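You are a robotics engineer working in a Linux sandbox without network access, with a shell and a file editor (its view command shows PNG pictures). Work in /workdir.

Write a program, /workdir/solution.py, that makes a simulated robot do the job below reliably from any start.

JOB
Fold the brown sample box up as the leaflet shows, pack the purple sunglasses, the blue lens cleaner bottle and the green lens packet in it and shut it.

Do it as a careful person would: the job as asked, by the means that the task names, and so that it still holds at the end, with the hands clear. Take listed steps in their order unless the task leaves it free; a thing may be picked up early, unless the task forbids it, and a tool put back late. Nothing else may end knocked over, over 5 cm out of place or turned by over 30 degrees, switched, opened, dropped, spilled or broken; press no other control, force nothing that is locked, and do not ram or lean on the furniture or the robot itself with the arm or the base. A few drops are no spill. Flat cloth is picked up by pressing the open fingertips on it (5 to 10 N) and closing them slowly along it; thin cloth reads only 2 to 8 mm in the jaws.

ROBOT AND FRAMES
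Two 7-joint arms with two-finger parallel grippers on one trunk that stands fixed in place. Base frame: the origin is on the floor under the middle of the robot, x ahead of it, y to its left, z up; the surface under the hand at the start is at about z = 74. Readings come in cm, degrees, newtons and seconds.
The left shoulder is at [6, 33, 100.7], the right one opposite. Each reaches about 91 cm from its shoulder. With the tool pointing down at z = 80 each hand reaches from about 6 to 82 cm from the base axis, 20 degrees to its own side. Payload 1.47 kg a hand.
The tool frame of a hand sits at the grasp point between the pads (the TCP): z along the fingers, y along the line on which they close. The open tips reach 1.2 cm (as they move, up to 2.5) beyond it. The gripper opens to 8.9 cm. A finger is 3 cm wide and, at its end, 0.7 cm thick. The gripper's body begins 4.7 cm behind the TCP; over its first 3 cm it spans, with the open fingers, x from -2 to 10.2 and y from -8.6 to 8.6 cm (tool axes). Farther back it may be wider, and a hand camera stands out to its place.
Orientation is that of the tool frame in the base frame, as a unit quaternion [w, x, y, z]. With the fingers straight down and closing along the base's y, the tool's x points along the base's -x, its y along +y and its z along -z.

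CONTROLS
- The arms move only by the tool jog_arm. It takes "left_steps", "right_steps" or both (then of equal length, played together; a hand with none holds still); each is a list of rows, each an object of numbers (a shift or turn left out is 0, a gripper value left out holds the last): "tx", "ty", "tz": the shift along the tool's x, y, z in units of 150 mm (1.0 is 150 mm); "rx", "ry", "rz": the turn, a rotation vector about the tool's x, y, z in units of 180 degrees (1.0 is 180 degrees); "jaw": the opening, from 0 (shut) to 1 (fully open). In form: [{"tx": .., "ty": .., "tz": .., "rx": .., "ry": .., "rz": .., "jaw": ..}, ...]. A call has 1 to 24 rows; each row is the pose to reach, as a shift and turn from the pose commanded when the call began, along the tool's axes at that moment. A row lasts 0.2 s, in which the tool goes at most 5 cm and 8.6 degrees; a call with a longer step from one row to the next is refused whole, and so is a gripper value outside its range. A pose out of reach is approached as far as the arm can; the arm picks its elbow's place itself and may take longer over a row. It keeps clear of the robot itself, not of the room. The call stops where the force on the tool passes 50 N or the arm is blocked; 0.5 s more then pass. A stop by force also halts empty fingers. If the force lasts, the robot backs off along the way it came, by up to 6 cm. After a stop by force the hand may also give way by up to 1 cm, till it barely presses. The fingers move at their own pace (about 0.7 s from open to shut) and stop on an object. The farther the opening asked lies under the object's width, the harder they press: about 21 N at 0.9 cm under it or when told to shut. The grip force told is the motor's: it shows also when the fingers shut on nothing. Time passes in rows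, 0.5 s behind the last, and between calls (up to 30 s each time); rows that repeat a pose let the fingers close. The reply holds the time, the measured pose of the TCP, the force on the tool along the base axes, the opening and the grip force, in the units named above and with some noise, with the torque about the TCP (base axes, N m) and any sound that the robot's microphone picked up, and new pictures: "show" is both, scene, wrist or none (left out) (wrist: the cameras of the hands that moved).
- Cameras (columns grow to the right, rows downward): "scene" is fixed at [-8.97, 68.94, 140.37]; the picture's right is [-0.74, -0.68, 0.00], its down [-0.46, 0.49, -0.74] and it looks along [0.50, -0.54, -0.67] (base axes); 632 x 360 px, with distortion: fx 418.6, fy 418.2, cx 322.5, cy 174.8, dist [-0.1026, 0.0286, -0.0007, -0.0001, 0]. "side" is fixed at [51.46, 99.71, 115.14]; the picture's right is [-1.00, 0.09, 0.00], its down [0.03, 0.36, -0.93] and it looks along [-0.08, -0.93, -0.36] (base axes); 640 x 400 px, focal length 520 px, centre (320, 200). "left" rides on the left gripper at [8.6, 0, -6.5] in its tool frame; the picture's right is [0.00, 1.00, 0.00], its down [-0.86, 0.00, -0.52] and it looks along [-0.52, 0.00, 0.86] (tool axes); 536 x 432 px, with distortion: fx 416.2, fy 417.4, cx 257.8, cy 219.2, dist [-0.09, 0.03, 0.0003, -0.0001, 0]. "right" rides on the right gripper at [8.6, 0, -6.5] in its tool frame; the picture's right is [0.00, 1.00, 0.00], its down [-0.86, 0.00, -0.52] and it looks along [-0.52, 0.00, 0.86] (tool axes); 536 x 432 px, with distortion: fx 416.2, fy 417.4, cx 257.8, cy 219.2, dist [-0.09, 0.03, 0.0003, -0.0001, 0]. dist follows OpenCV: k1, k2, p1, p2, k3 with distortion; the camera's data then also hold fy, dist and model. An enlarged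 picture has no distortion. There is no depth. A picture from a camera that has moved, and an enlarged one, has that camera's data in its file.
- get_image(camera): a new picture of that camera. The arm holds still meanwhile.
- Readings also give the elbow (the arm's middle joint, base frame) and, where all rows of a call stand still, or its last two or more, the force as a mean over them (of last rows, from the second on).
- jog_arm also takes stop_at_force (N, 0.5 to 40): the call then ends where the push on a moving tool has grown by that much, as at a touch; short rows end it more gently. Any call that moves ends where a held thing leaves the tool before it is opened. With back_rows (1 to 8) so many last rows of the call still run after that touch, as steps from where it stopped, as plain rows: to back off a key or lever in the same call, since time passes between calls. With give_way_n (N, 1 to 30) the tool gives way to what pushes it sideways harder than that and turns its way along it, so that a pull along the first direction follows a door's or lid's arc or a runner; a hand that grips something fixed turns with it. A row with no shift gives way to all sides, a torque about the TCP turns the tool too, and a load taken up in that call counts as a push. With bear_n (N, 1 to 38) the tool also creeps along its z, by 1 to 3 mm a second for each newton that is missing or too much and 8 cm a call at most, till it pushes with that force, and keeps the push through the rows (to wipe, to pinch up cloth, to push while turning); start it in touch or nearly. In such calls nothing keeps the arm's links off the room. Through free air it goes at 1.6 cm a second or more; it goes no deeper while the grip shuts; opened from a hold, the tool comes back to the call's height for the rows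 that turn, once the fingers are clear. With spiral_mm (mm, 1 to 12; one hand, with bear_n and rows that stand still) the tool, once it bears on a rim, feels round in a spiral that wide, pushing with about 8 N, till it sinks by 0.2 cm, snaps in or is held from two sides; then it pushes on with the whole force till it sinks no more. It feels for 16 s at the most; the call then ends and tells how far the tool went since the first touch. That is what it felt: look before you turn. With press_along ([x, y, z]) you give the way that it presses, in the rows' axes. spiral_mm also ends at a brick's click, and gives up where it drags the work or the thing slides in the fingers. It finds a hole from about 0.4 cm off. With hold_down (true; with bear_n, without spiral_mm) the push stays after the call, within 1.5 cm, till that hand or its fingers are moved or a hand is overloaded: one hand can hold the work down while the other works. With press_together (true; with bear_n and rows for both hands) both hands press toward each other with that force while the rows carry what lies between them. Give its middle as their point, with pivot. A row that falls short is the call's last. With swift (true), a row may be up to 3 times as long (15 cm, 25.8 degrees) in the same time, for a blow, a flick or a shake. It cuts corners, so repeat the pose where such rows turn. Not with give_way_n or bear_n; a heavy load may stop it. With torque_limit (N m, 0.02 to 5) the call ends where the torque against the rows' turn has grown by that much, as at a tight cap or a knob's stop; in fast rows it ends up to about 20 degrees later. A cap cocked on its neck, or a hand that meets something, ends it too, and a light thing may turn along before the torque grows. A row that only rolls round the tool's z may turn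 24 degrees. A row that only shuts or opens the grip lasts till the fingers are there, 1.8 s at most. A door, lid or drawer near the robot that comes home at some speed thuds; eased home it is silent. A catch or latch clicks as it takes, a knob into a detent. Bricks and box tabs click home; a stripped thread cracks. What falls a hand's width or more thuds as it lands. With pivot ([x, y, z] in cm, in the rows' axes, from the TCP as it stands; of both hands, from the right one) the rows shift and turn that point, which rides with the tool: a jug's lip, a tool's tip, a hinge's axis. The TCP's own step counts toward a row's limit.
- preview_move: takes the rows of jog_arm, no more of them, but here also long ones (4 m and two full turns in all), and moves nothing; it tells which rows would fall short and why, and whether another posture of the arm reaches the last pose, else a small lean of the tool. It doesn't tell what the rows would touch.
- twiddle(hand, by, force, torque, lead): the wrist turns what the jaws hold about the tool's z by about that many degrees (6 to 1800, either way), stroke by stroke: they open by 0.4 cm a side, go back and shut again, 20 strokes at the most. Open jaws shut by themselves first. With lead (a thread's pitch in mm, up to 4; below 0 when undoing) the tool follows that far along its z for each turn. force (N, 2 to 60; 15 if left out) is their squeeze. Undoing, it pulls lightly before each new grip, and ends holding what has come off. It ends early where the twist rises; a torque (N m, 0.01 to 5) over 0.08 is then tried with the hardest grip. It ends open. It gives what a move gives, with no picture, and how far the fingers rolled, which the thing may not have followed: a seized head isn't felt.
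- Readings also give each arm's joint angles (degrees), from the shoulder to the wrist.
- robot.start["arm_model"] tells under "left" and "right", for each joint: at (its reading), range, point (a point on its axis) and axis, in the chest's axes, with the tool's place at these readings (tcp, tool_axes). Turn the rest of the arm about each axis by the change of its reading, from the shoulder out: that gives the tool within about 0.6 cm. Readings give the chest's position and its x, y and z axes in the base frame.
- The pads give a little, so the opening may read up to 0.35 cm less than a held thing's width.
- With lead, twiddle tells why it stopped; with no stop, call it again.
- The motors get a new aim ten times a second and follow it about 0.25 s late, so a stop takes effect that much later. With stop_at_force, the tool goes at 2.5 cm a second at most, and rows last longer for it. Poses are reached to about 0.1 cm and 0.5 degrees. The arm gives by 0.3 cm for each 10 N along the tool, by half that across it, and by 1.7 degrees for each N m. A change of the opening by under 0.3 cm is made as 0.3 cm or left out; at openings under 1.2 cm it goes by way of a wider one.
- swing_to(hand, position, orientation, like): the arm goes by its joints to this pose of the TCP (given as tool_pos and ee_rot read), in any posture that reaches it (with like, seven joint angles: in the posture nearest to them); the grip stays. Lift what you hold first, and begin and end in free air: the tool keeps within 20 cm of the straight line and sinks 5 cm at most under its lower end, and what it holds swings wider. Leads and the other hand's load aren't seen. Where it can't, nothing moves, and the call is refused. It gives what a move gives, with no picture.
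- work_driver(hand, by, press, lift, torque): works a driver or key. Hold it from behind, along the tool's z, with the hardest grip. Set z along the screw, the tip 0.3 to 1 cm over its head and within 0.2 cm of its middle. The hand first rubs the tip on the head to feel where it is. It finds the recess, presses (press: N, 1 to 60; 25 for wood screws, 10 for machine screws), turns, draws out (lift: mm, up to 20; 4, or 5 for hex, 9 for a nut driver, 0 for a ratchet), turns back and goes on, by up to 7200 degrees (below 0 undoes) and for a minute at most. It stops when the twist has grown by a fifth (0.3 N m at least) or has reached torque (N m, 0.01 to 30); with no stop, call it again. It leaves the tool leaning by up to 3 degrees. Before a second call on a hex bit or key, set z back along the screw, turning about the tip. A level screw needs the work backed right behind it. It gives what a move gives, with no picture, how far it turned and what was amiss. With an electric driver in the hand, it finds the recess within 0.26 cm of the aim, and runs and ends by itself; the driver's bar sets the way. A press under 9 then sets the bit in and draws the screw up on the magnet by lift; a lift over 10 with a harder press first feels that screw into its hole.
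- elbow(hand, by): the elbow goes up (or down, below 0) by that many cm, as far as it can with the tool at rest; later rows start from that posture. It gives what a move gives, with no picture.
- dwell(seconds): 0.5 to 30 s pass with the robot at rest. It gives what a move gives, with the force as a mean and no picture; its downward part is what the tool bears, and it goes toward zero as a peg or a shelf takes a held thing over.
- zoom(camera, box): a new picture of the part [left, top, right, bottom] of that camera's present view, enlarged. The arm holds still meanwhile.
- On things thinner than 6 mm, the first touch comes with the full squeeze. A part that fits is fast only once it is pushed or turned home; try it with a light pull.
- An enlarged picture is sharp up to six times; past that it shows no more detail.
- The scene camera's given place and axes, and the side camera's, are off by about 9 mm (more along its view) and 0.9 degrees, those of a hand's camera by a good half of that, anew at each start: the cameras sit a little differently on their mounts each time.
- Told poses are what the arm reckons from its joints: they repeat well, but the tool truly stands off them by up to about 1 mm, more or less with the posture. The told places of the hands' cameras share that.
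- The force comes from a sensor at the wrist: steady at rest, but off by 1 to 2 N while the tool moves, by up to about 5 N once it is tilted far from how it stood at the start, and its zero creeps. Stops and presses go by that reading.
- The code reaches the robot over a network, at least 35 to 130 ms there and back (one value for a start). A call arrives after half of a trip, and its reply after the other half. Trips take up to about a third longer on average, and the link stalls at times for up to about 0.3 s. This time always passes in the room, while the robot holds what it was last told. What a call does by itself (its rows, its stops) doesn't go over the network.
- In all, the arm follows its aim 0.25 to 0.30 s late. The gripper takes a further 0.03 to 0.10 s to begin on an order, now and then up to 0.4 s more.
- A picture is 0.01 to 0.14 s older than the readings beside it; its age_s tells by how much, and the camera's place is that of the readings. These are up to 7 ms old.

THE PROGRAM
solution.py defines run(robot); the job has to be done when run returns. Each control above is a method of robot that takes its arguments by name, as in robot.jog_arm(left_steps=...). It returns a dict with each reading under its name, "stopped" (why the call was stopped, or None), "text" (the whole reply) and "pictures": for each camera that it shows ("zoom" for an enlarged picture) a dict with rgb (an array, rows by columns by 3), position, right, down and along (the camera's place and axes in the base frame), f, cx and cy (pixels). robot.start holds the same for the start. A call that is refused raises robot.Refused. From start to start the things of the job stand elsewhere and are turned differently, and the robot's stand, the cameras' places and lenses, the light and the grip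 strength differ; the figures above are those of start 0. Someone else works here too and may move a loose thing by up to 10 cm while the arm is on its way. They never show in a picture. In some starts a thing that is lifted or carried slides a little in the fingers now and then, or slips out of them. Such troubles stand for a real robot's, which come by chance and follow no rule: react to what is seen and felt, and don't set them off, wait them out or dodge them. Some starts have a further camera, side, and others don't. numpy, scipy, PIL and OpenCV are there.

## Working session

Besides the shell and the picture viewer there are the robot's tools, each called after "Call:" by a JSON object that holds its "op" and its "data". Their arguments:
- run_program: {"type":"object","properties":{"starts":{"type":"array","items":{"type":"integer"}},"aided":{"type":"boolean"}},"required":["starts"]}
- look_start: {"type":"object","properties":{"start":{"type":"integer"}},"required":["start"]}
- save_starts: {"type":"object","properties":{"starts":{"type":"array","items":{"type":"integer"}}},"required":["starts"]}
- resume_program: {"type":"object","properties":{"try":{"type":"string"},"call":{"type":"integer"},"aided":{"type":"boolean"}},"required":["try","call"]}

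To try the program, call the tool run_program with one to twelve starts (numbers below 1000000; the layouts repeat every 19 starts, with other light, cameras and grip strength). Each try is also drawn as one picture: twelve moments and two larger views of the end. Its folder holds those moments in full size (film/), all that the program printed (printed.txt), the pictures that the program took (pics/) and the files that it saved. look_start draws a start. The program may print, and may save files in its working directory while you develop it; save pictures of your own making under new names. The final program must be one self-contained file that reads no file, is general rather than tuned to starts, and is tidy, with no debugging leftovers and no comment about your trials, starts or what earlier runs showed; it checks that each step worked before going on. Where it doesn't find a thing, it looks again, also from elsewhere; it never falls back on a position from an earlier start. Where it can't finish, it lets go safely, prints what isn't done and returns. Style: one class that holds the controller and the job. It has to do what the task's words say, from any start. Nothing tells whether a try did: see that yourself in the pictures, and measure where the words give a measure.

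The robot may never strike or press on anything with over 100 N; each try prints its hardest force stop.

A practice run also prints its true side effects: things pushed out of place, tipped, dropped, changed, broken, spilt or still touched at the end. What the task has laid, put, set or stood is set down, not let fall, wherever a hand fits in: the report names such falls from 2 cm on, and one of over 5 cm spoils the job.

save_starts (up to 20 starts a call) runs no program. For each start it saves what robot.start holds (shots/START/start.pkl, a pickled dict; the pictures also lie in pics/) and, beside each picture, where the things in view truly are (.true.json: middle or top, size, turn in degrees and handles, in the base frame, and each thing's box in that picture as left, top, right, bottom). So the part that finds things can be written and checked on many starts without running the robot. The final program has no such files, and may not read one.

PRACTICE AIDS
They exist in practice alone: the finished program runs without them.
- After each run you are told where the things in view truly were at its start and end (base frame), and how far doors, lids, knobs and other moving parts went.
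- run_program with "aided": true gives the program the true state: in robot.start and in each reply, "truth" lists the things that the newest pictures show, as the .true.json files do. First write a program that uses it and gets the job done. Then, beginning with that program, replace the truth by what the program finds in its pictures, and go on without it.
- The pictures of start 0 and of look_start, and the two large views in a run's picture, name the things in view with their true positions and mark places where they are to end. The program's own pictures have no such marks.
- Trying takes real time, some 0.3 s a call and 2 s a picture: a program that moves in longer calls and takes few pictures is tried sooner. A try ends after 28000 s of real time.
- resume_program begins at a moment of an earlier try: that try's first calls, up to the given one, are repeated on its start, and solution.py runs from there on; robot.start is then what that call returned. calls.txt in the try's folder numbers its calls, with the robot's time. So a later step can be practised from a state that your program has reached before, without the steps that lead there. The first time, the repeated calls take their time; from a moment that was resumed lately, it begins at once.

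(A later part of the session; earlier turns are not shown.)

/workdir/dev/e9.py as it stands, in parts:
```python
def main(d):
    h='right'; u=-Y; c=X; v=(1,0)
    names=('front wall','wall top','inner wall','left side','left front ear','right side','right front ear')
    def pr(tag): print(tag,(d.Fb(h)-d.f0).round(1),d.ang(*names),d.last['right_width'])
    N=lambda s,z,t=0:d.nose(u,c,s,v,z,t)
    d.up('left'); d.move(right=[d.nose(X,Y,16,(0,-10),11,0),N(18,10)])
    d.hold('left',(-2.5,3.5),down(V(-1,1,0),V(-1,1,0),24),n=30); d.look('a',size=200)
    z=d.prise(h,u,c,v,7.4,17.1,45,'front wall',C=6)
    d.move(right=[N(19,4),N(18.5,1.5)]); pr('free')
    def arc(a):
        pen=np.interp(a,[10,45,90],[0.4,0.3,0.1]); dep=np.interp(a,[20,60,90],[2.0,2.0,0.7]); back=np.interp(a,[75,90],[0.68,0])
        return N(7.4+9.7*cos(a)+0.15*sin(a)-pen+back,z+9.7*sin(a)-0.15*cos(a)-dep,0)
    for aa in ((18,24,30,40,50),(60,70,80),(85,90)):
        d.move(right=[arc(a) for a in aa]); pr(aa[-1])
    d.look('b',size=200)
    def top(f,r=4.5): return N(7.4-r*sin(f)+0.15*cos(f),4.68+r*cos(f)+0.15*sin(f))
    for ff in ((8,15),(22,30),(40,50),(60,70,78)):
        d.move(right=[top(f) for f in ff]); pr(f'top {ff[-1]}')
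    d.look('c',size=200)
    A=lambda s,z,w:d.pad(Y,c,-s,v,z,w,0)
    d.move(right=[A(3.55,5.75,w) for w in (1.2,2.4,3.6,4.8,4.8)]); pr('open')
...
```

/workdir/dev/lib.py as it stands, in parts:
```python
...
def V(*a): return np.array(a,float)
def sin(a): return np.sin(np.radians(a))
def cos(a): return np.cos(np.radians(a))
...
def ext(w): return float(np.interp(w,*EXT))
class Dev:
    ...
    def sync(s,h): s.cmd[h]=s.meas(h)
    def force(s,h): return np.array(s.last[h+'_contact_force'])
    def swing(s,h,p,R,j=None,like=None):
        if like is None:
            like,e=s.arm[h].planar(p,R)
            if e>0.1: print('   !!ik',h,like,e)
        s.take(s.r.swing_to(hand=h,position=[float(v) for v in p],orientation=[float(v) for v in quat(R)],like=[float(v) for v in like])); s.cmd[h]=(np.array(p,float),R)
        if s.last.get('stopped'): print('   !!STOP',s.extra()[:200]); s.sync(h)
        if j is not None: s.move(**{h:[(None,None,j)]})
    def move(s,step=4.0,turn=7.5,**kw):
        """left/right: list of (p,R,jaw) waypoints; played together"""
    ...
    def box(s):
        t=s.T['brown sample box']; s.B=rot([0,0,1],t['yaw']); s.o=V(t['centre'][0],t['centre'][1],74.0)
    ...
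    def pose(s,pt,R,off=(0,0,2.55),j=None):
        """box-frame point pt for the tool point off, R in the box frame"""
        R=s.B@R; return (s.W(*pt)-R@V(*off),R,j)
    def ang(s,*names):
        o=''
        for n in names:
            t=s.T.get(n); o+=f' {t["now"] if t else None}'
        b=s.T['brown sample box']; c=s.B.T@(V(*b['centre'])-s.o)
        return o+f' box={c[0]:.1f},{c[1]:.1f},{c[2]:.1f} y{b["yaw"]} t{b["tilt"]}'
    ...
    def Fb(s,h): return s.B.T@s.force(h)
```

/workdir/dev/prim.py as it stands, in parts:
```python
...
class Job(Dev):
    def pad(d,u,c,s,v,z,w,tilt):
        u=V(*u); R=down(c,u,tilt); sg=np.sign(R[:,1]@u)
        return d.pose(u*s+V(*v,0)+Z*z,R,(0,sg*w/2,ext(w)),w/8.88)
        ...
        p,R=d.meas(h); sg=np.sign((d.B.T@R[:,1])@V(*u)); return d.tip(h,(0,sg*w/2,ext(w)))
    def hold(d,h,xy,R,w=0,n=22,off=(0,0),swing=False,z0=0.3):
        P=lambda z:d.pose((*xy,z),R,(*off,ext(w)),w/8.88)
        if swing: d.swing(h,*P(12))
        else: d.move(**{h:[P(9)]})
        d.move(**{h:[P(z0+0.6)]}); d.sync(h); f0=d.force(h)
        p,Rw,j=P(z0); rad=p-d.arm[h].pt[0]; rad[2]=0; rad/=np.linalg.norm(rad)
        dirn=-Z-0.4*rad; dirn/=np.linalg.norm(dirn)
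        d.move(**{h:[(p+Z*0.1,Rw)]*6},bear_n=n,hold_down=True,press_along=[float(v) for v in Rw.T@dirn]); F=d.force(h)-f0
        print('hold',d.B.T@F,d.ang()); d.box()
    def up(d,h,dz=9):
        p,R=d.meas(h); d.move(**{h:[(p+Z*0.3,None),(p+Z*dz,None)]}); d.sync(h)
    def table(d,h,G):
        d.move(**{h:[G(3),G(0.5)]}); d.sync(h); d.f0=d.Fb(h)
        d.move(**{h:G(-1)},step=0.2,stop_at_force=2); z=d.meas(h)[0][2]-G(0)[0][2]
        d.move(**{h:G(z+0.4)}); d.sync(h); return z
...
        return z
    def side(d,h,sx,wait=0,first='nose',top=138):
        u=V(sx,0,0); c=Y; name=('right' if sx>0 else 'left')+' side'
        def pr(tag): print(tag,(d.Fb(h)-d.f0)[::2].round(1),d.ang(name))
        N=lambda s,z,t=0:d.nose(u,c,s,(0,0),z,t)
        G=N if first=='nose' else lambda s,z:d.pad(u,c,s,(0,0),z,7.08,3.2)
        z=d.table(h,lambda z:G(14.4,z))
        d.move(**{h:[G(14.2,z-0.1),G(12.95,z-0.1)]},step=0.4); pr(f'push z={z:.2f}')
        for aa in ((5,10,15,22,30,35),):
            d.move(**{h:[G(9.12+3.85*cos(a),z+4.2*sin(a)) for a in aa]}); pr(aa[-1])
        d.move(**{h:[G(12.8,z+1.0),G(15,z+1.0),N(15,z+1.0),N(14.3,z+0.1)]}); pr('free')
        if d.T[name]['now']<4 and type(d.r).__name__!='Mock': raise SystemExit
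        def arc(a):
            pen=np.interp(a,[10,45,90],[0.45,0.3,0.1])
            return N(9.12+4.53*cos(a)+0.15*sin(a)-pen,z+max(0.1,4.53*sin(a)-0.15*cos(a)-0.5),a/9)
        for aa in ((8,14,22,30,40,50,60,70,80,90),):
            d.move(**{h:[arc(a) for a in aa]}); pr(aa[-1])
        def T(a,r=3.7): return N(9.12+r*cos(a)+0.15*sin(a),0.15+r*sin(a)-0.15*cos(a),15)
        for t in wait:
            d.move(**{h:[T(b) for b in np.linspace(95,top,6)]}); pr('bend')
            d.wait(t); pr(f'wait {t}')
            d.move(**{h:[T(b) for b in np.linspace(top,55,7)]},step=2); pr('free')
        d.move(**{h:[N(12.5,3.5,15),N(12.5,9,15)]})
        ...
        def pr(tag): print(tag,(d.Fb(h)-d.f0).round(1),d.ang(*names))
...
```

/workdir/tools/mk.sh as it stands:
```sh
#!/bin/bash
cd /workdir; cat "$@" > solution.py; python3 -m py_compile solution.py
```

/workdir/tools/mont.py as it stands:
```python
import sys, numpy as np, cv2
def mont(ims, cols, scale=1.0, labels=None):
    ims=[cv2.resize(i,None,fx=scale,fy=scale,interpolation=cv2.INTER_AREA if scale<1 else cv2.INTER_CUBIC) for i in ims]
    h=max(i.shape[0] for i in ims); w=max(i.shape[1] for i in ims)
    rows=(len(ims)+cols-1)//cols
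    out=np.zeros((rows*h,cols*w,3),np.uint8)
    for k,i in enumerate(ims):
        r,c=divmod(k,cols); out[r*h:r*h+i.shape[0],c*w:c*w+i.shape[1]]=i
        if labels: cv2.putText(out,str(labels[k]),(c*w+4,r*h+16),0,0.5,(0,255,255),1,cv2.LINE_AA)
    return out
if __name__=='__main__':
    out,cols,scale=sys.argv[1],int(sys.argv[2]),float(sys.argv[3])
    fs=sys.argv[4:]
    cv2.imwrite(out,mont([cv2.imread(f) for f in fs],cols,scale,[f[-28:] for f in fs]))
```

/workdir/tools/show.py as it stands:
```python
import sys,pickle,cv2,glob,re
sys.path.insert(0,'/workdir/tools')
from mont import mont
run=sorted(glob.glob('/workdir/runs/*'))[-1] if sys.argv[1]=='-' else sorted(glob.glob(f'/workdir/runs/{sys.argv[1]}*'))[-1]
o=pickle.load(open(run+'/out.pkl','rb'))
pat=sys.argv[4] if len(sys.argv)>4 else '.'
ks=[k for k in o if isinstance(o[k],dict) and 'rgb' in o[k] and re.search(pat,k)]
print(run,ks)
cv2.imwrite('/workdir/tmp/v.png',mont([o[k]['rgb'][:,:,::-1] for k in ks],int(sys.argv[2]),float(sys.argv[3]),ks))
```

Call:
{"op": "resume_program", "data": {"try": "019_start7", "call": 69, "aided": true}}

```text
start 7: the program ran to its end; ended at 453 s after 52 calls; force stops 0; side effects: sample box is still touched; picture: runs/023_start7/film.png
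truly, at the start (base frame, cm): brown sample box middle [41.4, 15.5, 74.1], turned -92.0 degrees; purple sunglasses middle [33.6, -15.5, 76.3], turned 104.0 degrees; brown sample box inside top [41.6, 15.5, 74.3], turned -92.0 degrees; blue lens cleaner bottle middle [42.9, -17.9, 75.6], turned 108.0 degrees; green lens packet middle [40.9, -9.7, 75.4], turned 99.0 degrees; goods tray middle [38.4, -14.4, 74.5], turned 104.0 degrees; brown sample box left side middle [41.7, 26.9, 74.1], turned to 0.0 degrees (shut 90.0, open 0.0); brown sample box back wall middle [51.1, 15.3, 74.1], turned to -0.0 degrees (shut 90.0, open 0.0); brown sample box front wall middle [31.7, 15.8, 74.1], turned to -0.0 degrees (shut 90.0, open 0.0); brown sample box left back ear middle [51.3, 26.6, 74.1], turned to 0.0 degrees (shut 90.0, open 0.0); brown sample box left front ear middle [31.8, 27.2, 74.1], turned to -0.0 degrees (shut 90.0, open 0.0); brown sample box wall top middle [29.1, 15.9, 74.1], turned to -0.0 degrees (shut 90.0, open 0.0); brown sample box right side middle [41.1, 4.1, 74.1], turned to 0.0 degrees (shut 90.0, open 0.0); brown sample box inner wall middle [26.6, 16.0, 74.1], turned to 0.0 degrees (shut 90.0, open 0.0); brown sample box right back ear middle [50.7, 3.9, 74.1], turned to 0.0 degrees (shut 90.0, open 0.0); brown sample box right front ear middle [31.1, 4.4, 74.1], turned to -0.0 degrees (shut 90.0, open 0.0)
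truly, at the end (base frame, cm): brown sample box middle [41.7, 15.4, 74.1], turned -91.0 degrees; purple sunglasses middle [33.6, -15.5, 76.3], turned 104.0 degrees; brown sample box inside top [41.8, 15.4, 74.3], turned -91.0 degrees; blue lens cleaner bottle middle [42.9, -17.9, 75.6], turned 108.0 degrees; green lens packet middle [40.9, -9.7, 75.4], turned 99.0 degrees; brown sample box left back ear middle [49.0, 22.6, 77.0], turned to 86.1 degrees (shut 90.0, open 0.0); brown sample box inner wall middle [26.9, 15.7, 74.4], turned to 1.3 degrees (shut 90.0, open 0.0); brown sample box back wall middle [51.4, 15.3, 74.1], turned to 0.0 degrees (shut 90.0, open 0.0); brown sample box left side middle [41.8, 25.2, 76.3], turned to 74.0 degrees (shut 90.0, open 0.0); brown sample box wall top middle [29.4, 15.6, 74.2], turned to 1.2 degrees (shut 90.0, open 0.0); brown sample box front wall middle [32.0, 15.6, 74.2], turned to 1.0 degrees (shut 90.0, open 0.0); brown sample box right back ear middle [49.3, 8.1, 76.9], turned to 75.8 degrees (shut 90.0, open 0.0); brown sample box left front ear middle [34.4, 22.6, 77.1], turned to 82.9 degrees (shut 90.0, open 0.0); brown sample box right front ear middle [34.6, 8.7, 76.9], turned to 92.2 degrees (shut 90.0, open 0.0); brown sample box right side middle [41.5, 5.8, 76.4], turned to 78.0 degrees (shut 90.0, open 0.0); brown sample box lid middle [60.5, 15.1, 74.2], turned to -0.0 degrees (shut 90.0, open 0.0)
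truly, parts that move: brown sample box left side turns from 90 (shut) to 0 (open) degrees: 0 at the start, 0 to 74 on the way, 74 at the end; brown sample box back wall turns from 90 (shut) to 0 (open) degrees: -0 at the start, -0 to -0 on the way, 0 at the end; brown sample box front wall turns from 90 (shut) to 0 (open) degrees: -0 at the start, -0 to 5.3 on the way, 1 at the end; brown sample box left back ear turns from 90 (shut) to 0 (open) degrees: 0 at the start, 0 to 86.1 on the way, 86.1 at the end; brown sample box left front ear turns from 90 (shut) to 0 (open) degrees: -0 at the start, -0 to 83 on the way, 82.9 at the end; brown sample box wall top turns from 90 (shut) to 0 (open) degrees: -0 at the start, -0 to 3.2 on the way, 1.2 at the end; brown sample box right side turns from 90 (shut) to 0 (open) degrees: 0 at the start, 0 to 78 on the way, 78 at the end; brown sample box inner wall turns from 90 (shut) to 0 (open) degrees: 0 at the start, 0 to 2.8 on the way, 1.3 at the end
hold [ 0.29 -5.2  36.  ]  box=0.0,-0.2,0.1 y-91.0 t0
a z=-0.00 [-5.1  0.7] | [-4.6  0. ] 0.0 | [-4.7 -0.5] 1.0 | [-4.5 -0.2] 2.3 | [-4.7  0. ] 3.9  2.2 1.8 box=-0.0,0.1,0.1 y-91.0 t0
b z=-0.02 [-4.7  4.9] | [-4.4  0.2] 0.8 | [-4.8 -0.3] 2.0 | [-4.7 -0.6] 3.7 | [-4.4 -0.6] 5.3  2.8 2.2 box=-0.0,0.1,0.1 y-91.0 t0
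c z=0.06 [-5.7  3.3] | [-5.2  0.4] 0.9 | [-5.1 -0.6] 2.1 | [-4.5 -0.9] 3.7 | [-4.8 -0.4] 5.2  2.8 2.2 box=-0.0,0.1,0.1 y-91.0 t0
tab z=0.01 [-5.9  2. ] | [-5.6 -0.3] 1.3 | [-6.  0.] 2.6 | [-5.7 -0.3] 3.9 | [-5.9 -0.2] 5.0  3.1 2.5 box=0.0,0.0,0.1 y-91.0 t0
n z=-0.06 [-8.   4.8] | [-7.   0.2] 0.8 | [-6.7  0. ] 1.5 | [-6.6 -0.2] 2.5 | [-5.5  0. ] 4.5  3.2 2.8 box=-0.0,0.1,0.1 y-91.0 t0
```

```bash
cd /workdir
python3 - <<'E'
s=open('dev/prim.py').read()
a=s.index("    def prise("); b=s.index("    def side(")
s=s[:a]+"""    def prise(d,h,u,c,v,hinge,edge,top,name,C=8,pen=0.75):
        G=lambda s,z:d.pad(u,c,s,v,z,7.08,3.2); L=edge-hinge
        z=d.table(h,lambda z:G(edge+0.8,z))
        A=lambda k:G(hinge+np.sqrt(L*L-k*k)-pen,z+k*0.96)
        d.move(**{h:[G(edge+0.5,z-0.12),G(edge-pen,z-0.12)]},step=0.5)
        d.move(**{h:[A(k) for k in (0,0.08,0.18,0.3)]}); F=d.Fb(h)-d.f0
        pen+=np.clip((C-F@u)/12,-0.3,0.4)
        ks=[0.4,0.55,0.75,1.0,1.3]
        while ks[-1]<L*sin(top): ks.append(min(ks[-1]*1.2,ks[-1]+0.7))
        d.move(**{h:[A(k) for k in ks]})
        print(f'prise z={z:.2f} pen={pen:.2f}',F.round(0),(d.Fb(h)-d.f0).round(1),d.ang(name)); a=d.T[name]['now']
        if a<top/2 and type(d.r).__name__!='Mock': raise SystemExit
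        d.move(**{h:[A(ks[-1]*0.75),A(ks[-1]*0.5),G(edge+1,z+ks[-1]*0.5)]})
        return z
"""+s[b:]
open('dev/prim.py','w').write(s)
s=open('dev/e9.py').read()
s=s.replace("V(-1,1,0),24))","V(-1,1,0),24),n=30)").replace("50,'front wall')","45,'front wall',C=6)")
open('dev/e9.py','w').write(s)
E
tools/mk.sh dev/lib.py dev/prim.py dev/e9.py; python3 tools/mock.py 019
```

```text
mock ok 39 calls 46 s {'left': array([ 13.,  21.,  -2., 126.,  27.,  51.,  35.]), 'right': array([ 48.,  22.,  12., 105.,  -6.,  53., 154.])}MOCK gap 23 (1.4, 'w', 'w2')
MOCK gap 25 (1.9, 'w', 'w2')
```

Call:
{"op": "resume_program", "data": {"try": "019_start7", "call": 69, "aided": true}}

```text
start 7: the program ran to its end; ended at 414 s after 13 calls; force stops 0; side effects: sample box is still touched; picture: runs/024_start7/film.png
truly, at the start (base frame, cm): brown sample box middle [41.4, 15.5, 74.1], turned -92.0 degrees; purple sunglasses middle [33.6, -15.5, 76.3], turned 104.0 degrees; brown sample box inside top [41.6, 15.5, 74.3], turned -92.0 degrees; blue lens cleaner bottle middle [42.9, -17.9, 75.6], turned 108.0 degrees; green lens packet middle [40.9, -9.7, 75.4], turned 99.0 degrees; goods tray middle [38.4, -14.4, 74.5], turned 104.0 degrees; brown sample box left side middle [41.7, 26.9, 74.1], turned to 0.0 degrees (shut 90.0, open 0.0); brown sample box back wall middle [51.1, 15.3, 74.1], turned to -0.0 degrees (shut 90.0, open 0.0); brown sample box front wall middle [31.7, 15.8, 74.1], turned to -0.0 degrees (shut 90.0, open 0.0); brown sample box left back ear middle [51.3, 26.6, 74.1], turned to 0.0 degrees (shut 90.0, open 0.0); brown sample box left front ear middle [31.8, 27.2, 74.1], turned to -0.0 degrees (shut 90.0, open 0.0); brown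 sample box wall top middle [29.1, 15.9, 74.1], turned to -0.0 degrees (shut 90.0, open 0.0); brown sample box right side middle [41.1, 4.1, 74.1], turned to 0.0 degrees (shut 90.0, open 0.0); brown sample box inner wall middle [26.6, 16.0, 74.1], turned to 0.0 degrees (shut 90.0, open 0.0); brown sample box right back ear middle [50.7, 3.9, 74.1], turned to 0.0 degrees (shut 90.0, open 0.0); brown sample box right front ear middle [31.1, 4.4, 74.1], turned to -0.0 degrees (shut 90.0, open 0.0)
truly, at the end (base frame, cm): brown sample box middle [41.5, 15.4, 74.1], turned -91.0 degrees; purple sunglasses middle [33.6, -15.5, 76.3], turned 104.0 degrees; brown sample box inside top [41.7, 15.4, 74.3], turned -91.0 degrees; blue lens cleaner bottle middle [42.9, -17.9, 75.6], turned 108.0 degrees; green lens packet middle [40.9, -9.7, 75.4], turned 99.0 degrees; brown sample box left back ear middle [48.9, 22.6, 77.0], turned to 86.1 degrees (shut 90.0, open 0.0); brown sample box back wall middle [51.2, 15.2, 74.1], turned to 0.0 degrees (shut 90.0, open 0.0); brown sample box left side middle [41.7, 25.2, 76.3], turned to 74.0 degrees (shut 90.0, open 0.0); brown sample box right front ear middle [34.4, 8.8, 76.9], turned to 92.2 degrees (shut 90.0, open 0.0); brown sample box front wall middle [31.8, 15.6, 74.3], turned to 4.4 degrees (shut 90.0, open 0.0); brown sample box wall top middle [29.2, 15.7, 74.5], turned to -1.0 degrees (shut 90.0, open 0.0); brown sample box inner wall middle [26.7, 15.8, 74.6], turned to -0.7 degrees (shut 90.0, open 0.0); brown sample box left front ear middle [34.2, 22.6, 77.1], turned to 82.9 degrees (shut 90.0, open 0.0); brown sample box right back ear middle [49.0, 8.1, 76.9], turned to 75.8 degrees (shut 90.0, open 0.0); brown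 sample box right side middle [41.3, 5.8, 76.4], turned to 78.0 degrees (shut 90.0, open 0.0); brown sample box lid middle [60.3, 15.0, 74.2], turned to -0.0 degrees (shut 90.0, open 0.0)
truly, parts that move: brown sample box left side turns from 90 (shut) to 0 (open) degrees: 0 at the start, 0 to 74 on the way, 74 at the end; brown sample box back wall turns from 90 (shut) to 0 (open) degrees: -0 at the start, -0 to -0 on the way, 0 at the end; brown sample box front wall turns from 90 (shut) to 0 (open) degrees: -0 at the start, -0 to 4.4 on the way, 4.4 at the end; brown sample box left back ear turns from 90 (shut) to 0 (open) degrees: 0 at the start, 0 to 86.1 on the way, 86.1 at the end; brown sample box left front ear turns from 90 (shut) to 0 (open) degrees: -0 at the start, -0 to 83 on the way, 82.9 at the end; brown sample box wall top turns from 90 (shut) to 0 (open) degrees: -0 at the start, -1 to 0.2 on the way, -1 at the end; brown sample box right side turns from 90 (shut) to 0 (open) degrees: 0 at the start, 0 to 78 on the way, 78 at the end; brown sample box inner wall turns from 90 (shut) to 0 (open) degrees: 0 at the start, -0.7 to 0.1 on the way, -0.7 at the end
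hold [ 0.01 -6.1  34.3 ]  box=0.0,-0.2,0.1 y-91.0 t0
prise z=-0.00 pen=0.85 [ 0. -5.  0.] [0.5 0.4 0.1]  4.4 box=-0.0,0.2,0.1 y-91.0 t0
abort
```

```bash
cd /workdir; python3 tools/show.py - 2 0.9 '^[b-e]$'
```

```text
/workdir/runs/024_start7 []Traceback (most recent call last):
  File "/workdir/tools/show.py", line 9, in <module>
    cv2.imwrite('/workdir/tmp/v.png',mont([o[k]['rgb'][:,:,::-1] for k in ks],int(sys.argv[2]),float(sys.argv[3]),ks))
                                     ~~~~^^^^^^^^^^^^^^^^^^^^^^^^^^^^^^^^^^^^^^^^^^^^^^^^^^^^^^^^^^^^^^^^^^^^^^^^^^^^
  File "/workdir/tools/mont.py", line 4, in mont
    h=max(i.shape[0] for i in ims); w=max(i.shape[1] for i in ims)
ValueError: max() iterable argument is empty
```

```bash
cd /workdir
python3 - <<'E'
s=open('dev/prim.py').read()
a=s.index("    def hold("); b=s.index("    def up(")
s=s[:a]+"""    def hold(d,h,xy,R,w=0,n=28,off=(0,0),swing=False,z0=0.3,pre=(0,0,0)):
        P=lambda z:d.pose((*xy,z),R,(*off,ext(w)),w/8.88)
        if swing: d.swing(h,*P(12))
        else: d.move(**{h:[P(9)]})
        d.move(**{h:[P(z0+0.5)]}); d.sync(h); f0=d.force(h)
        p,Rw,j=P(z0); rad=p-d.arm[h].pt[0]; rad[2]=0; rad/=np.linalg.norm(rad)
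        d.move(**{h:[(p,Rw),(p-Z*n/34-rad*0.012*n,Rw)]},step=0.4); F=d.force(h)-f0; o=f'hold {(d.B.T@F).round(0)}'
        e=F+d.B@V(*pre); e[2]=0
        d.move(**{h:[(d.cmd[h][0]+e/20,Rw)]*4},bear_n=n,hold_down=True,press_along=[float(v) for v in -Rw[2]]); F=d.force(h)-f0
        print(o,(d.B.T@F).round(0),d.ang()); d.box()
"""+s[b:]
s=s.replace("""        d.move(**{h:[A(ks[-1]*0.75),A(ks[-1]*0.5),G(edge+1,z+ks[-1]*0.5)]})
        return z
""","""        d.move(**{h:[A(ks[-1]*0.6),G(edge+1,z+ks[-1]*0.6)]})
        return z
    def erect(d,h,u,c,v,hinge,edge,z,top,depth=0.6,w=5.3,tilt=12):
        G=lambda s,z:d.pad(u,c,s,v,z,w,tilt); L=edge-hinge
        def A(a):
            pen=np.interp(a,[10,45,90],[0.55,0.35,0.1]); dep=np.interp(a,[20,70],[depth,depth+0.4])
            return G(hinge+L*cos(a)+0.15*sin(a)-pen-dep*sin(tilt),z+max(0.15,L*sin(a)-dep))
        aa=[np.degrees((depth+0.15)/L)]; st=np.degrees(0.12/L)
        while aa[-1]<top: aa.append(min(top,aa[-1]+st)); st=min(st*1.3,9)
        d.move(**{h:[G(edge+1,z+1),G(edge+0.6,z+0.15),G(edge,z+0.15)]+[A(a) for a in aa]})
""")
open('dev/prim.py','w').write(s)
s=open('dev/e9.py').read()
s=s.replace("n=30)","pre=-4*Y)").replace("45,'front wall',C=6)","20,'front wall',C=8,pen=0.9); pr('free')\n    d.erect(h,u,c,v,7.4,17.1,z,70); pr(70)")
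s=s.replace("d.move(right=[N(19,4),N(18.5,1.5)]); pr('free')","d.move(right=[d.pad(u,c,15,v,5,5.3,12),d.pad(u,c,18,v,3,5.3,12),N(19,3)]); pr('free')").replace("(18,24,30,40,50)","(28,34,40,50)")
open('dev/e9.py','w').write(s)
E
tools/mk.sh dev/lib.py dev/prim.py dev/e9.py; python3 tools/mock.py 019
```

```text
mock ok 41 calls 51 s {'left': array([ 13.,  22.,  -1., 127.,  27.,  49.,  35.]), 'right': array([ 63.,  22.,  -4., 105.,   2.,  53., 149.])}MOCK gap 25 (1.1, 'w', 'w2')
MOCK gap 27 (1.6, 'w', 'w2')
```

Call:
{"op": "resume_program", "data": {"try": "019_start7", "call": 69, "aided": true}}

```text
start 7: the program ran to its end; ended at 450 s after 40 calls; force stops 0; side effects: sample box is still touched; picture: runs/025_start7/film.png
truly, at the start (base frame, cm): brown sample box middle [41.4, 15.5, 74.1], turned -92.0 degrees; purple sunglasses middle [33.6, -15.5, 76.3], turned 104.0 degrees; brown sample box inside top [41.6, 15.5, 74.3], turned -92.0 degrees; blue lens cleaner bottle middle [42.9, -17.9, 75.6], turned 108.0 degrees; green lens packet middle [40.9, -9.7, 75.4], turned 99.0 degrees; goods tray middle [38.4, -14.4, 74.5], turned 104.0 degrees; brown sample box left side middle [41.7, 26.9, 74.1], turned to 0.0 degrees (shut 90.0, open 0.0); brown sample box back wall middle [51.1, 15.3, 74.1], turned to -0.0 degrees (shut 90.0, open 0.0); brown sample box front wall middle [31.7, 15.8, 74.1], turned to -0.0 degrees (shut 90.0, open 0.0); brown sample box left back ear middle [51.3, 26.6, 74.1], turned to 0.0 degrees (shut 90.0, open 0.0); brown sample box left front ear middle [31.8, 27.2, 74.1], turned to -0.0 degrees (shut 90.0, open 0.0); brown sample box wall top middle [29.1, 15.9, 74.1], turned to -0.0 degrees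 (shut 90.0, open 0.0); brown sample box right side middle [41.1, 4.1, 74.1], turned to 0.0 degrees (shut 90.0, open 0.0); brown sample box inner wall middle [26.6, 16.0, 74.1], turned to 0.0 degrees (shut 90.0, open 0.0); brown sample box right back ear middle [50.7, 3.9, 74.1], turned to 0.0 degrees (shut 90.0, open 0.0); brown sample box right front ear middle [31.1, 4.4, 74.1], turned to -0.0 degrees (shut 90.0, open 0.0)
truly, at the end (base frame, cm): brown sample box middle [41.4, 15.4, 74.1], turned -91.0 degrees; purple sunglasses middle [33.6, -15.5, 76.3], turned 104.0 degrees; brown sample box inside top [41.6, 15.4, 74.3], turned -91.0 degrees; blue lens cleaner bottle middle [42.9, -17.9, 75.6], turned 108.0 degrees; green lens packet middle [40.9, -9.7, 75.4], turned 99.0 degrees; brown sample box left back ear middle [48.8, 22.6, 77.0], turned to 86.1 degrees (shut 90.0, open 0.0); brown sample box back wall middle [51.1, 15.2, 74.1], turned to 0.0 degrees (shut 90.0, open 0.0); brown sample box left side middle [41.6, 25.2, 76.3], turned to 74.0 degrees (shut 90.0, open 0.0); brown sample box right back ear middle [48.9, 8.1, 76.9], turned to 75.8 degrees (shut 90.0, open 0.0); brown sample box right front ear middle [34.3, 8.8, 76.9], turned to 92.2 degrees (shut 90.0, open 0.0); brown sample box left front ear middle [34.1, 22.7, 77.1], turned to 82.9 degrees (shut 90.0, open 0.0); brown sample box front wall middle [31.8, 15.7, 74.5], turned to 10.1 degrees (shut 90.0, open 0.0); brown sample box wall top middle [29.2, 15.7, 75.0], turned to 3.3 degrees (shut 90.0, open 0.0); brown sample box right side middle [41.2, 5.8, 76.4], turned to 78.0 degrees (shut 90.0, open 0.0); brown sample box inner wall middle [26.7, 15.8, 75.6], turned to -1.3 degrees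 (shut 90.0, open 0.0); brown sample box lid middle [60.2, 15.0, 74.2], turned to -0.0 degrees (shut 90.0, open 0.0)
truly, parts that move: brown sample box left side turns from 90 (shut) to 0 (open) degrees: 0 at the start, 0 to 74 on the way, 74 at the end; brown sample box back wall turns from 90 (shut) to 0 (open) degrees: -0 at the start, -0 to -0 on the way, 0 at the end; brown sample box front wall turns from 90 (shut) to 0 (open) degrees: -0 at the start, -0 to 13 on the way, 10.1 at the end; brown sample box left back ear turns from 90 (shut) to 0 (open) degrees: 0 at the start, 0 to 86.1 on the way, 86.1 at the end; brown sample box left front ear turns from 90 (shut) to 0 (open) degrees: -0 at the start, -0 to 83 on the way, 82.9 at the end; brown sample box wall top turns from 90 (shut) to 0 (open) degrees: -0 at the start, -0 to 10.9 on the way, 3.3 at the end; brown sample box right side turns from 90 (shut) to 0 (open) degrees: 0 at the start, 0 to 78 on the way, 78 at the end; brown sample box inner wall turns from 90 (shut) to 0 (open) degrees: 0 at the start, -1.3 to 9.7 on the way, -1.3 at the end
hold [ 0. -6. 29.] [ 0.  1. 29.]  box=0.0,-0.1,0.1 y-91.0 t0
prise z=-0.00 pen=0.87 [ 1. -8.  0.] [ 0.9 -6.3  0.6]  13.0 box=0.0,0.0,0.1 y-91.0 t0
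free [-0.2 -0.3 -0.1]  0.0 0.2 0.4 74.0 82.9 78.0 92.2 box=0.0,0.0,0.1 y-91.0 t0 7.07
70 [ 0.4 -0.5  0.2]  10.1 3.3 -1.3 74.0 82.9 78.0 92.2 box=0.0,0.0,0.1 y-91.0 t0 5.28
free [ 0.1 -0.1 -0.2]  10.1 3.3 -1.3 74.0 82.9 78.0 92.2 box=0.0,0.0,0.1 y-91.0 t0 0.0
50 [ 0.5 -0.4 -0.1]  10.1 3.3 -1.3 74.0 82.9 78.0 92.2 box=0.0,0.0,0.1 y-91.0 t0 0.0
80 [ 0.3 -0.3 -0.1]  10.1 3.3 -1.3 74.0 82.9 78.0 92.2 box=0.0,0.0,0.1 y-91.0 t0 0.0
90 [0.2 0.  0.2]  10.1 3.3 -1.3 74.0 82.9 78.0 92.2 box=0.0,0.0,0.1 y-91.0 t0 0.0
top 15 [ 0.2 -0.4  0.1]  10.1 3.3 -1.3 74.0 82.9 78.0 92.2 box=0.0,0.0,0.1 y-91.0 t0 0.0
top 30 [-0.2  0.2 -0.3]  10.1 3.3 -1.3 74.0 82.9 78.0 92.2 box=0.0,0.0,0.1 y-91.0 t0 0.0
top 50 [ 0.  -0.1  0. ]  10.1 3.3 -1.3 74.0 82.9 78.0 92.2 box=0.0,0.0,0.1 y-91.0 t0 0.0
   !!GAP (1.0, 'w', 'w2')
top 78 [-0.1 -0.2  0. ]  10.1 3.3 -1.3 74.0 82.9 78.0 92.2 box=0.0,0.0,0.1 y-91.0 t0 0.0
   !!GAP (1.0, 'w', 'w2')
open [ 0.3  0.2 -0.1]  10.1 3.3 -1.3 74.0 82.9 78.0 92.2 box=0.0,0.0,0.1 y-91.0 t0 4.81
low 10 [ 0.3 -0.1  0. ]  10.1 3.3 -1.3 74.0 82.9 78.0 92.2 box=0.0,0.0,0.1 y-91.0 t0 4.47
low 30 [-0.1  0.4 -0.1]  10.1 3.3 -1.3 74.0 82.9 78.0 92.2 box=0.0,0.0,0.1 y-91.0 t0 4.0
low 50 [ 0.2  0.2 -0.3]  10.1 3.3 -1.3 74.0 82.9 78.0 92.2 box=0.0,0.0,0.1 y-91.0 t0 3.07
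low 60 [-0.2  0.4  0. ]  10.1 3.3 -1.3 74.0 82.9 78.0 92.2 box=0.0,0.0,0.1 y-91.0 t0 2.55
low 70 [ 0.4 -0.3 -0.3]  10.1 3.3 -1.3 74.0 82.9 78.0 92.2 box=0.0,0.0,0.1 y-91.0 t0 2.08
low 80 [ 0.2 -0.1 -0.3]  10.1 3.3 -1.3 74.0 82.9 78.0 92.2 box=0.0,0.0,0.1 y-91.0 t0 1.56
shut [-0.   0.2  0. ]  10.1 3.3 -1.3 74.0 82.9 78.0 92.2 box=0.0,0.0,0.1 y-91.0 t0 0.96

shut0 [ 0.3  0.3 -0.1]  10.1 3.3 -1.3 74.0 82.9 78.0 92.2 box=0.0,0.0,0.1 y-91.0 t0 0.0

open [ 0.3  0.3 -0.1]  10.1 3.3 -1.3 74.0 82.9 78.0 92.2 box=0.0,0.0,0.1 y-91.0 t0 3.59
up [ 0.2  0.1 -0.2]  10.1 3.3 -1.3 74.0 82.9 78.0 92.2 box=0.0,0.0,0.1 y-91.0 t0 3.59
```

```bash
cd /workdir; python3 tools/show.py - 2 0.9 '^[b-e]$' 2>&1 | tail -1
```

```text
/workdir/runs/025_start7 ['b', 'c', 'd', 'e']
```

```bash
cd /workdir; python3 - <<'E'
s=open('dev/prim.py').read()
s=s.replace("        if a<top/2 and type(d.r).__name__!='Mock': raise SystemExit\n","")
open('dev/prim.py','w').write(s)
s=open('dev/e9.py').read()
s=s.replace("20,'front wall',C=8,pen=0.9)","32,'front wall',C=7,pen=0.9)").replace("z,70); pr(70)","z,70); pr(70); d.need('front wall',40)")
open('dev/e9.py','w').write(s)
s=open('dev/prim.py').read()
s=s.replace("    def up(","""    def need(d,n,a):
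        if d.T[n]['now']<a and type(d.r).__name__!='Mock': raise SystemExit
    def up(""")
open('dev/prim.py','w').write(s)
E
tools/mk.sh dev/lib.py dev/prim.py dev/e9.py; python3 tools/mock.py 019
```

```text
mock ok 41 calls 51 s {'left': array([ 13.,  22.,  -1., 127.,  27.,  49.,  35.]), 'right': array([ 63.,  22.,  -4., 105.,   2.,  53., 149.])}MOCK gap 25 (1.1, 'w', 'w2')
MOCK gap 27 (1.6, 'w', 'w2')
```

Call:
{"op": "resume_program", "data": {"try": "019_start7", "call": 69, "aided": true}}

```text
start 7: the program ran to its end; ended at 448 s after 41 calls; force stops 0; side effects: sample box is still touched; picture: runs/026_start7/film.png
truly, at the start (base frame, cm): brown sample box middle [41.4, 15.5, 74.1], turned -92.0 degrees; purple sunglasses middle [33.6, -15.5, 76.3], turned 104.0 degrees; brown sample box inside top [41.6, 15.5, 74.3], turned -92.0 degrees; blue lens cleaner bottle middle [42.9, -17.9, 75.6], turned 108.0 degrees; green lens packet middle [40.9, -9.7, 75.4], turned 99.0 degrees; goods tray middle [38.4, -14.4, 74.5], turned 104.0 degrees; brown sample box left side middle [41.7, 26.9, 74.1], turned to 0.0 degrees (shut 90.0, open 0.0); brown sample box back wall middle [51.1, 15.3, 74.1], turned to -0.0 degrees (shut 90.0, open 0.0); brown sample box front wall middle [31.7, 15.8, 74.1], turned to -0.0 degrees (shut 90.0, open 0.0); brown sample box left back ear middle [51.3, 26.6, 74.1], turned to 0.0 degrees (shut 90.0, open 0.0); brown sample box left front ear middle [31.8, 27.2, 74.1], turned to -0.0 degrees (shut 90.0, open 0.0); brown sample box wall top middle [29.1, 15.9, 74.1], turned to -0.0 degrees (shut 90.0, open 0.0); brown sample box right side middle [41.1, 4.1, 74.1], turned to 0.0 degrees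 (shut 90.0, open 0.0); brown sample box inner wall middle [26.6, 16.0, 74.1], turned to 0.0 degrees (shut 90.0, open 0.0); brown sample box right back ear middle [50.7, 3.9, 74.1], turned to 0.0 degrees (shut 90.0, open 0.0); brown sample box right front ear middle [31.1, 4.4, 74.1], turned to -0.0 degrees (shut 90.0, open 0.0)
truly, at the end (base frame, cm): brown sample box middle [41.5, 15.5, 74.1], turned -91.0 degrees; purple sunglasses middle [33.6, -15.5, 76.3], turned 104.0 degrees; brown sample box inside top [41.7, 15.5, 74.3], turned -91.0 degrees; blue lens cleaner bottle middle [42.9, -17.9, 75.6], turned 108.0 degrees; green lens packet middle [40.9, -9.7, 75.4], turned 99.0 degrees; brown sample box left back ear middle [48.9, 22.5, 76.9], turned to 86.1 degrees (shut 90.0, open 0.0); brown sample box back wall middle [51.2, 15.3, 74.1], turned to 0.0 degrees (shut 90.0, open 0.0); brown sample box left side middle [41.8, 25.1, 76.4], turned to 78.2 degrees (shut 90.0, open 0.0); brown sample box inner wall middle [33.4, 15.7, 79.4], turned to 64.4 degrees (shut 90.0, open 0.0); brown sample box wall top middle [31.4, 15.8, 78.1], turned to 37.6 degrees (shut 90.0, open 0.0); brown sample box right back ear middle [49.0, 8.2, 76.8], turned to 75.7 degrees (shut 90.0, open 0.0); brown sample box front wall middle [32.7, 15.7, 75.9], turned to 52.3 degrees (shut 90.0, open 0.0); brown sample box right front ear middle [34.2, 8.9, 76.9], turned to 87.5 degrees (shut 90.0, open 0.0); brown sample box left front ear middle [34.3, 22.5, 76.9], turned to 83.0 degrees (shut 90.0, open 0.0); brown sample box right side middle [41.3, 5.9, 76.4], turned to 79.3 degrees (shut 90.0, open 0.0); brown sample box lid middle [60.3, 15.0, 74.2], turned to -0.0 degrees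 (shut 90.0, open 0.0)
truly, parts that move: brown sample box left side turns from 90 (shut) to 0 (open) degrees: 0 at the start, 0 to 92.1 on the way, 78.2 at the end; brown sample box back wall turns from 90 (shut) to 0 (open) degrees: -0 at the start, -0 to -0 on the way, 0 at the end; brown sample box front wall turns from 90 (shut) to 0 (open) degrees: -0 at the start, -0 to 95 on the way, 52.3 at the end; brown sample box left back ear turns from 90 (shut) to 0 (open) degrees: 0 at the start, 0 to 86.1 on the way, 86.1 at the end; brown sample box left front ear turns from 90 (shut) to 0 (open) degrees: -0 at the start, -0 to 116 on the way, 83 at the end; brown sample box wall top turns from 90 (shut) to 0 (open) degrees: -0 at the start, -0.5 to 76.8 on the way, 37.6 at the end; brown sample box right side turns from 90 (shut) to 0 (open) degrees: 0 at the start, 0 to 92 on the way, 79.3 at the end; brown sample box inner wall turns from 90 (shut) to 0 (open) degrees: 0 at the start, -0.2 to 111.1 on the way, 64.4 at the end
hold [-1. -9. 29.] [ 0.  1. 27.]  box=0.0,-0.1,0.1 y-91.0 t0
prise z=-0.01 pen=0.81 [ 0. -8.  0.] [ 1.6 -6.   1.7]  21.6 box=0.0,0.0,0.1 y-91.0 t0
free [0.4 0.1 0.3]  5.0 0.2 0.4 74.0 82.9 78.0 92.2 box=0.0,0.0,0.1 y-91.0 t0 7.07
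70 [ 0.4 -2.9  1.5]  62.7 8.7 7.7 74.0 82.9 78.0 92.2 box=0.0,0.0,0.1 y-91.0 t0 5.33
free [ 0.3  0.3 -0.5]  20.3 -0.5 -0.2 74.0 82.9 78.0 92.2 box=0.0,0.0,0.1 y-91.0 t0 0.0
50 [  6.2 -10.2   9.5]  31.1 13.2 12.9 74.0 82.9 78.0 92.2 box=-0.1,0.2,0.1 y-91.0 t0 0.0
80 [-0.3 -1.9  2.3]  64.9 14.9 10.3 74.0 82.9 78.0 92.2 box=-0.1,0.2,0.1 y-91.0 t0 0.0
90 [ 1.1 -1.2  0.2]  80.6 12.3 8.1 74.0 86.5 78.0 92.2 box=-0.1,0.2,0.1 y-91.0 t0 0.0
top 15 [-0.1 -1.5  0.8]  87.4 12.0 7.9 74.0 88.7 78.0 92.2 box=-0.1,0.2,0.1 y-91.0 t0 0.0
top 30 [-0.7 -1.4  2.5]  92.2 14.6 9.7 74.0 96.8 77.8 99.3 box=-0.1,0.2,0.1 y-91.0 t0 0.0
top 50 [ 0.6 -1.4  3.8]  95.0 23.3 15.1 74.0 108.0 77.3 117.8 box=-0.1,0.2,0.1 y-91.0 t0 0.0
   !!GAP (0.7, 'w', 'w2')
top 78 [-0.2  0.6  5.6]  94.6 52.7 15.4 77.4 114.8 77.2 115.3 box=-0.1,0.2,0.1 y-91.0 t0 0.0
   !!GAP (0.7, 'w', 'w2')
open [1.4 0.6 5.6]  94.3 53.5 14.0 77.6 113.7 77.4 114.1 box=-0.1,0.2,0.1 y-91.0 t0 4.84
low 10 [2.1 3.5 9.9]  92.5 64.9 18.7 83.2 116.0 83.2 116.5 box=-0.1,0.2,0.1 y-91.0 t0 4.73
low 30 [ 5.4  1.  16.7]  91.5 76.8 19.7 89.7 113.9 90.1 116.0 box=-0.1,0.2,0.1 y-91.0 t0 4.21
low 50 [12.  -3.7 30. ]  91.5 63.4 41.1 90.1 112.3 90.7 114.3 box=-0.1,0.2,0.1 y-91.0 t0 3.59
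low 60 [10.  -4.2 26.9]  91.2 58.0 62.5 92.1 105.8 92.0 105.2 box=-0.1,0.2,0.1 y-91.0 t0 2.99
low 70 [ 7.4 -3.8 23.3]  91.0 47.2 89.5 92.0 99.4 92.0 99.3 box=-0.1,0.2,0.1 y-91.0 t0 2.47
   !!STOP stopped in row 1 (right hand): the held thing left the tool; the commanded pose is now the measured one
low 80 [-1.3  0.1  2.9]  89.2 67.0 101.6 87.8 89.8 87.8 89.8 box=-0.1,0.2,0.1 y-91.0 t0 1.51
shut [-1.2  1.4  3.1]  89.6 68.2 107.4 88.0 89.8 88.0 89.8 box=-0.1,0.1,0.1 y-91.0 t0 1.17

shut0 [-1.   0.7  2.7]  90.0 69.0 111.0 88.2 89.6 88.2 89.6 box=-0.1,0.1,0.1 y-91.0 t0 0.96

open [ 0.7  2.9 -0.3]  88.0 60.6 96.0 87.7 89.4 87.8 89.4 box=-0.1,0.1,0.1 y-91.0 t0 3.59
up [ 0.4  0.5 -0.3]  52.3 37.6 64.4 78.2 83.0 79.3 87.5 box=-0.1,0.1,0.1 y-91.0 t0 3.51
```

```bash
cd /workdir; python3 tools/show.py - 2 0.9 '^[b-e]$' 2>&1 | tail -1
```

```text
/workdir/runs/026_start7 ['b', 'c', 'd', 'e']
```

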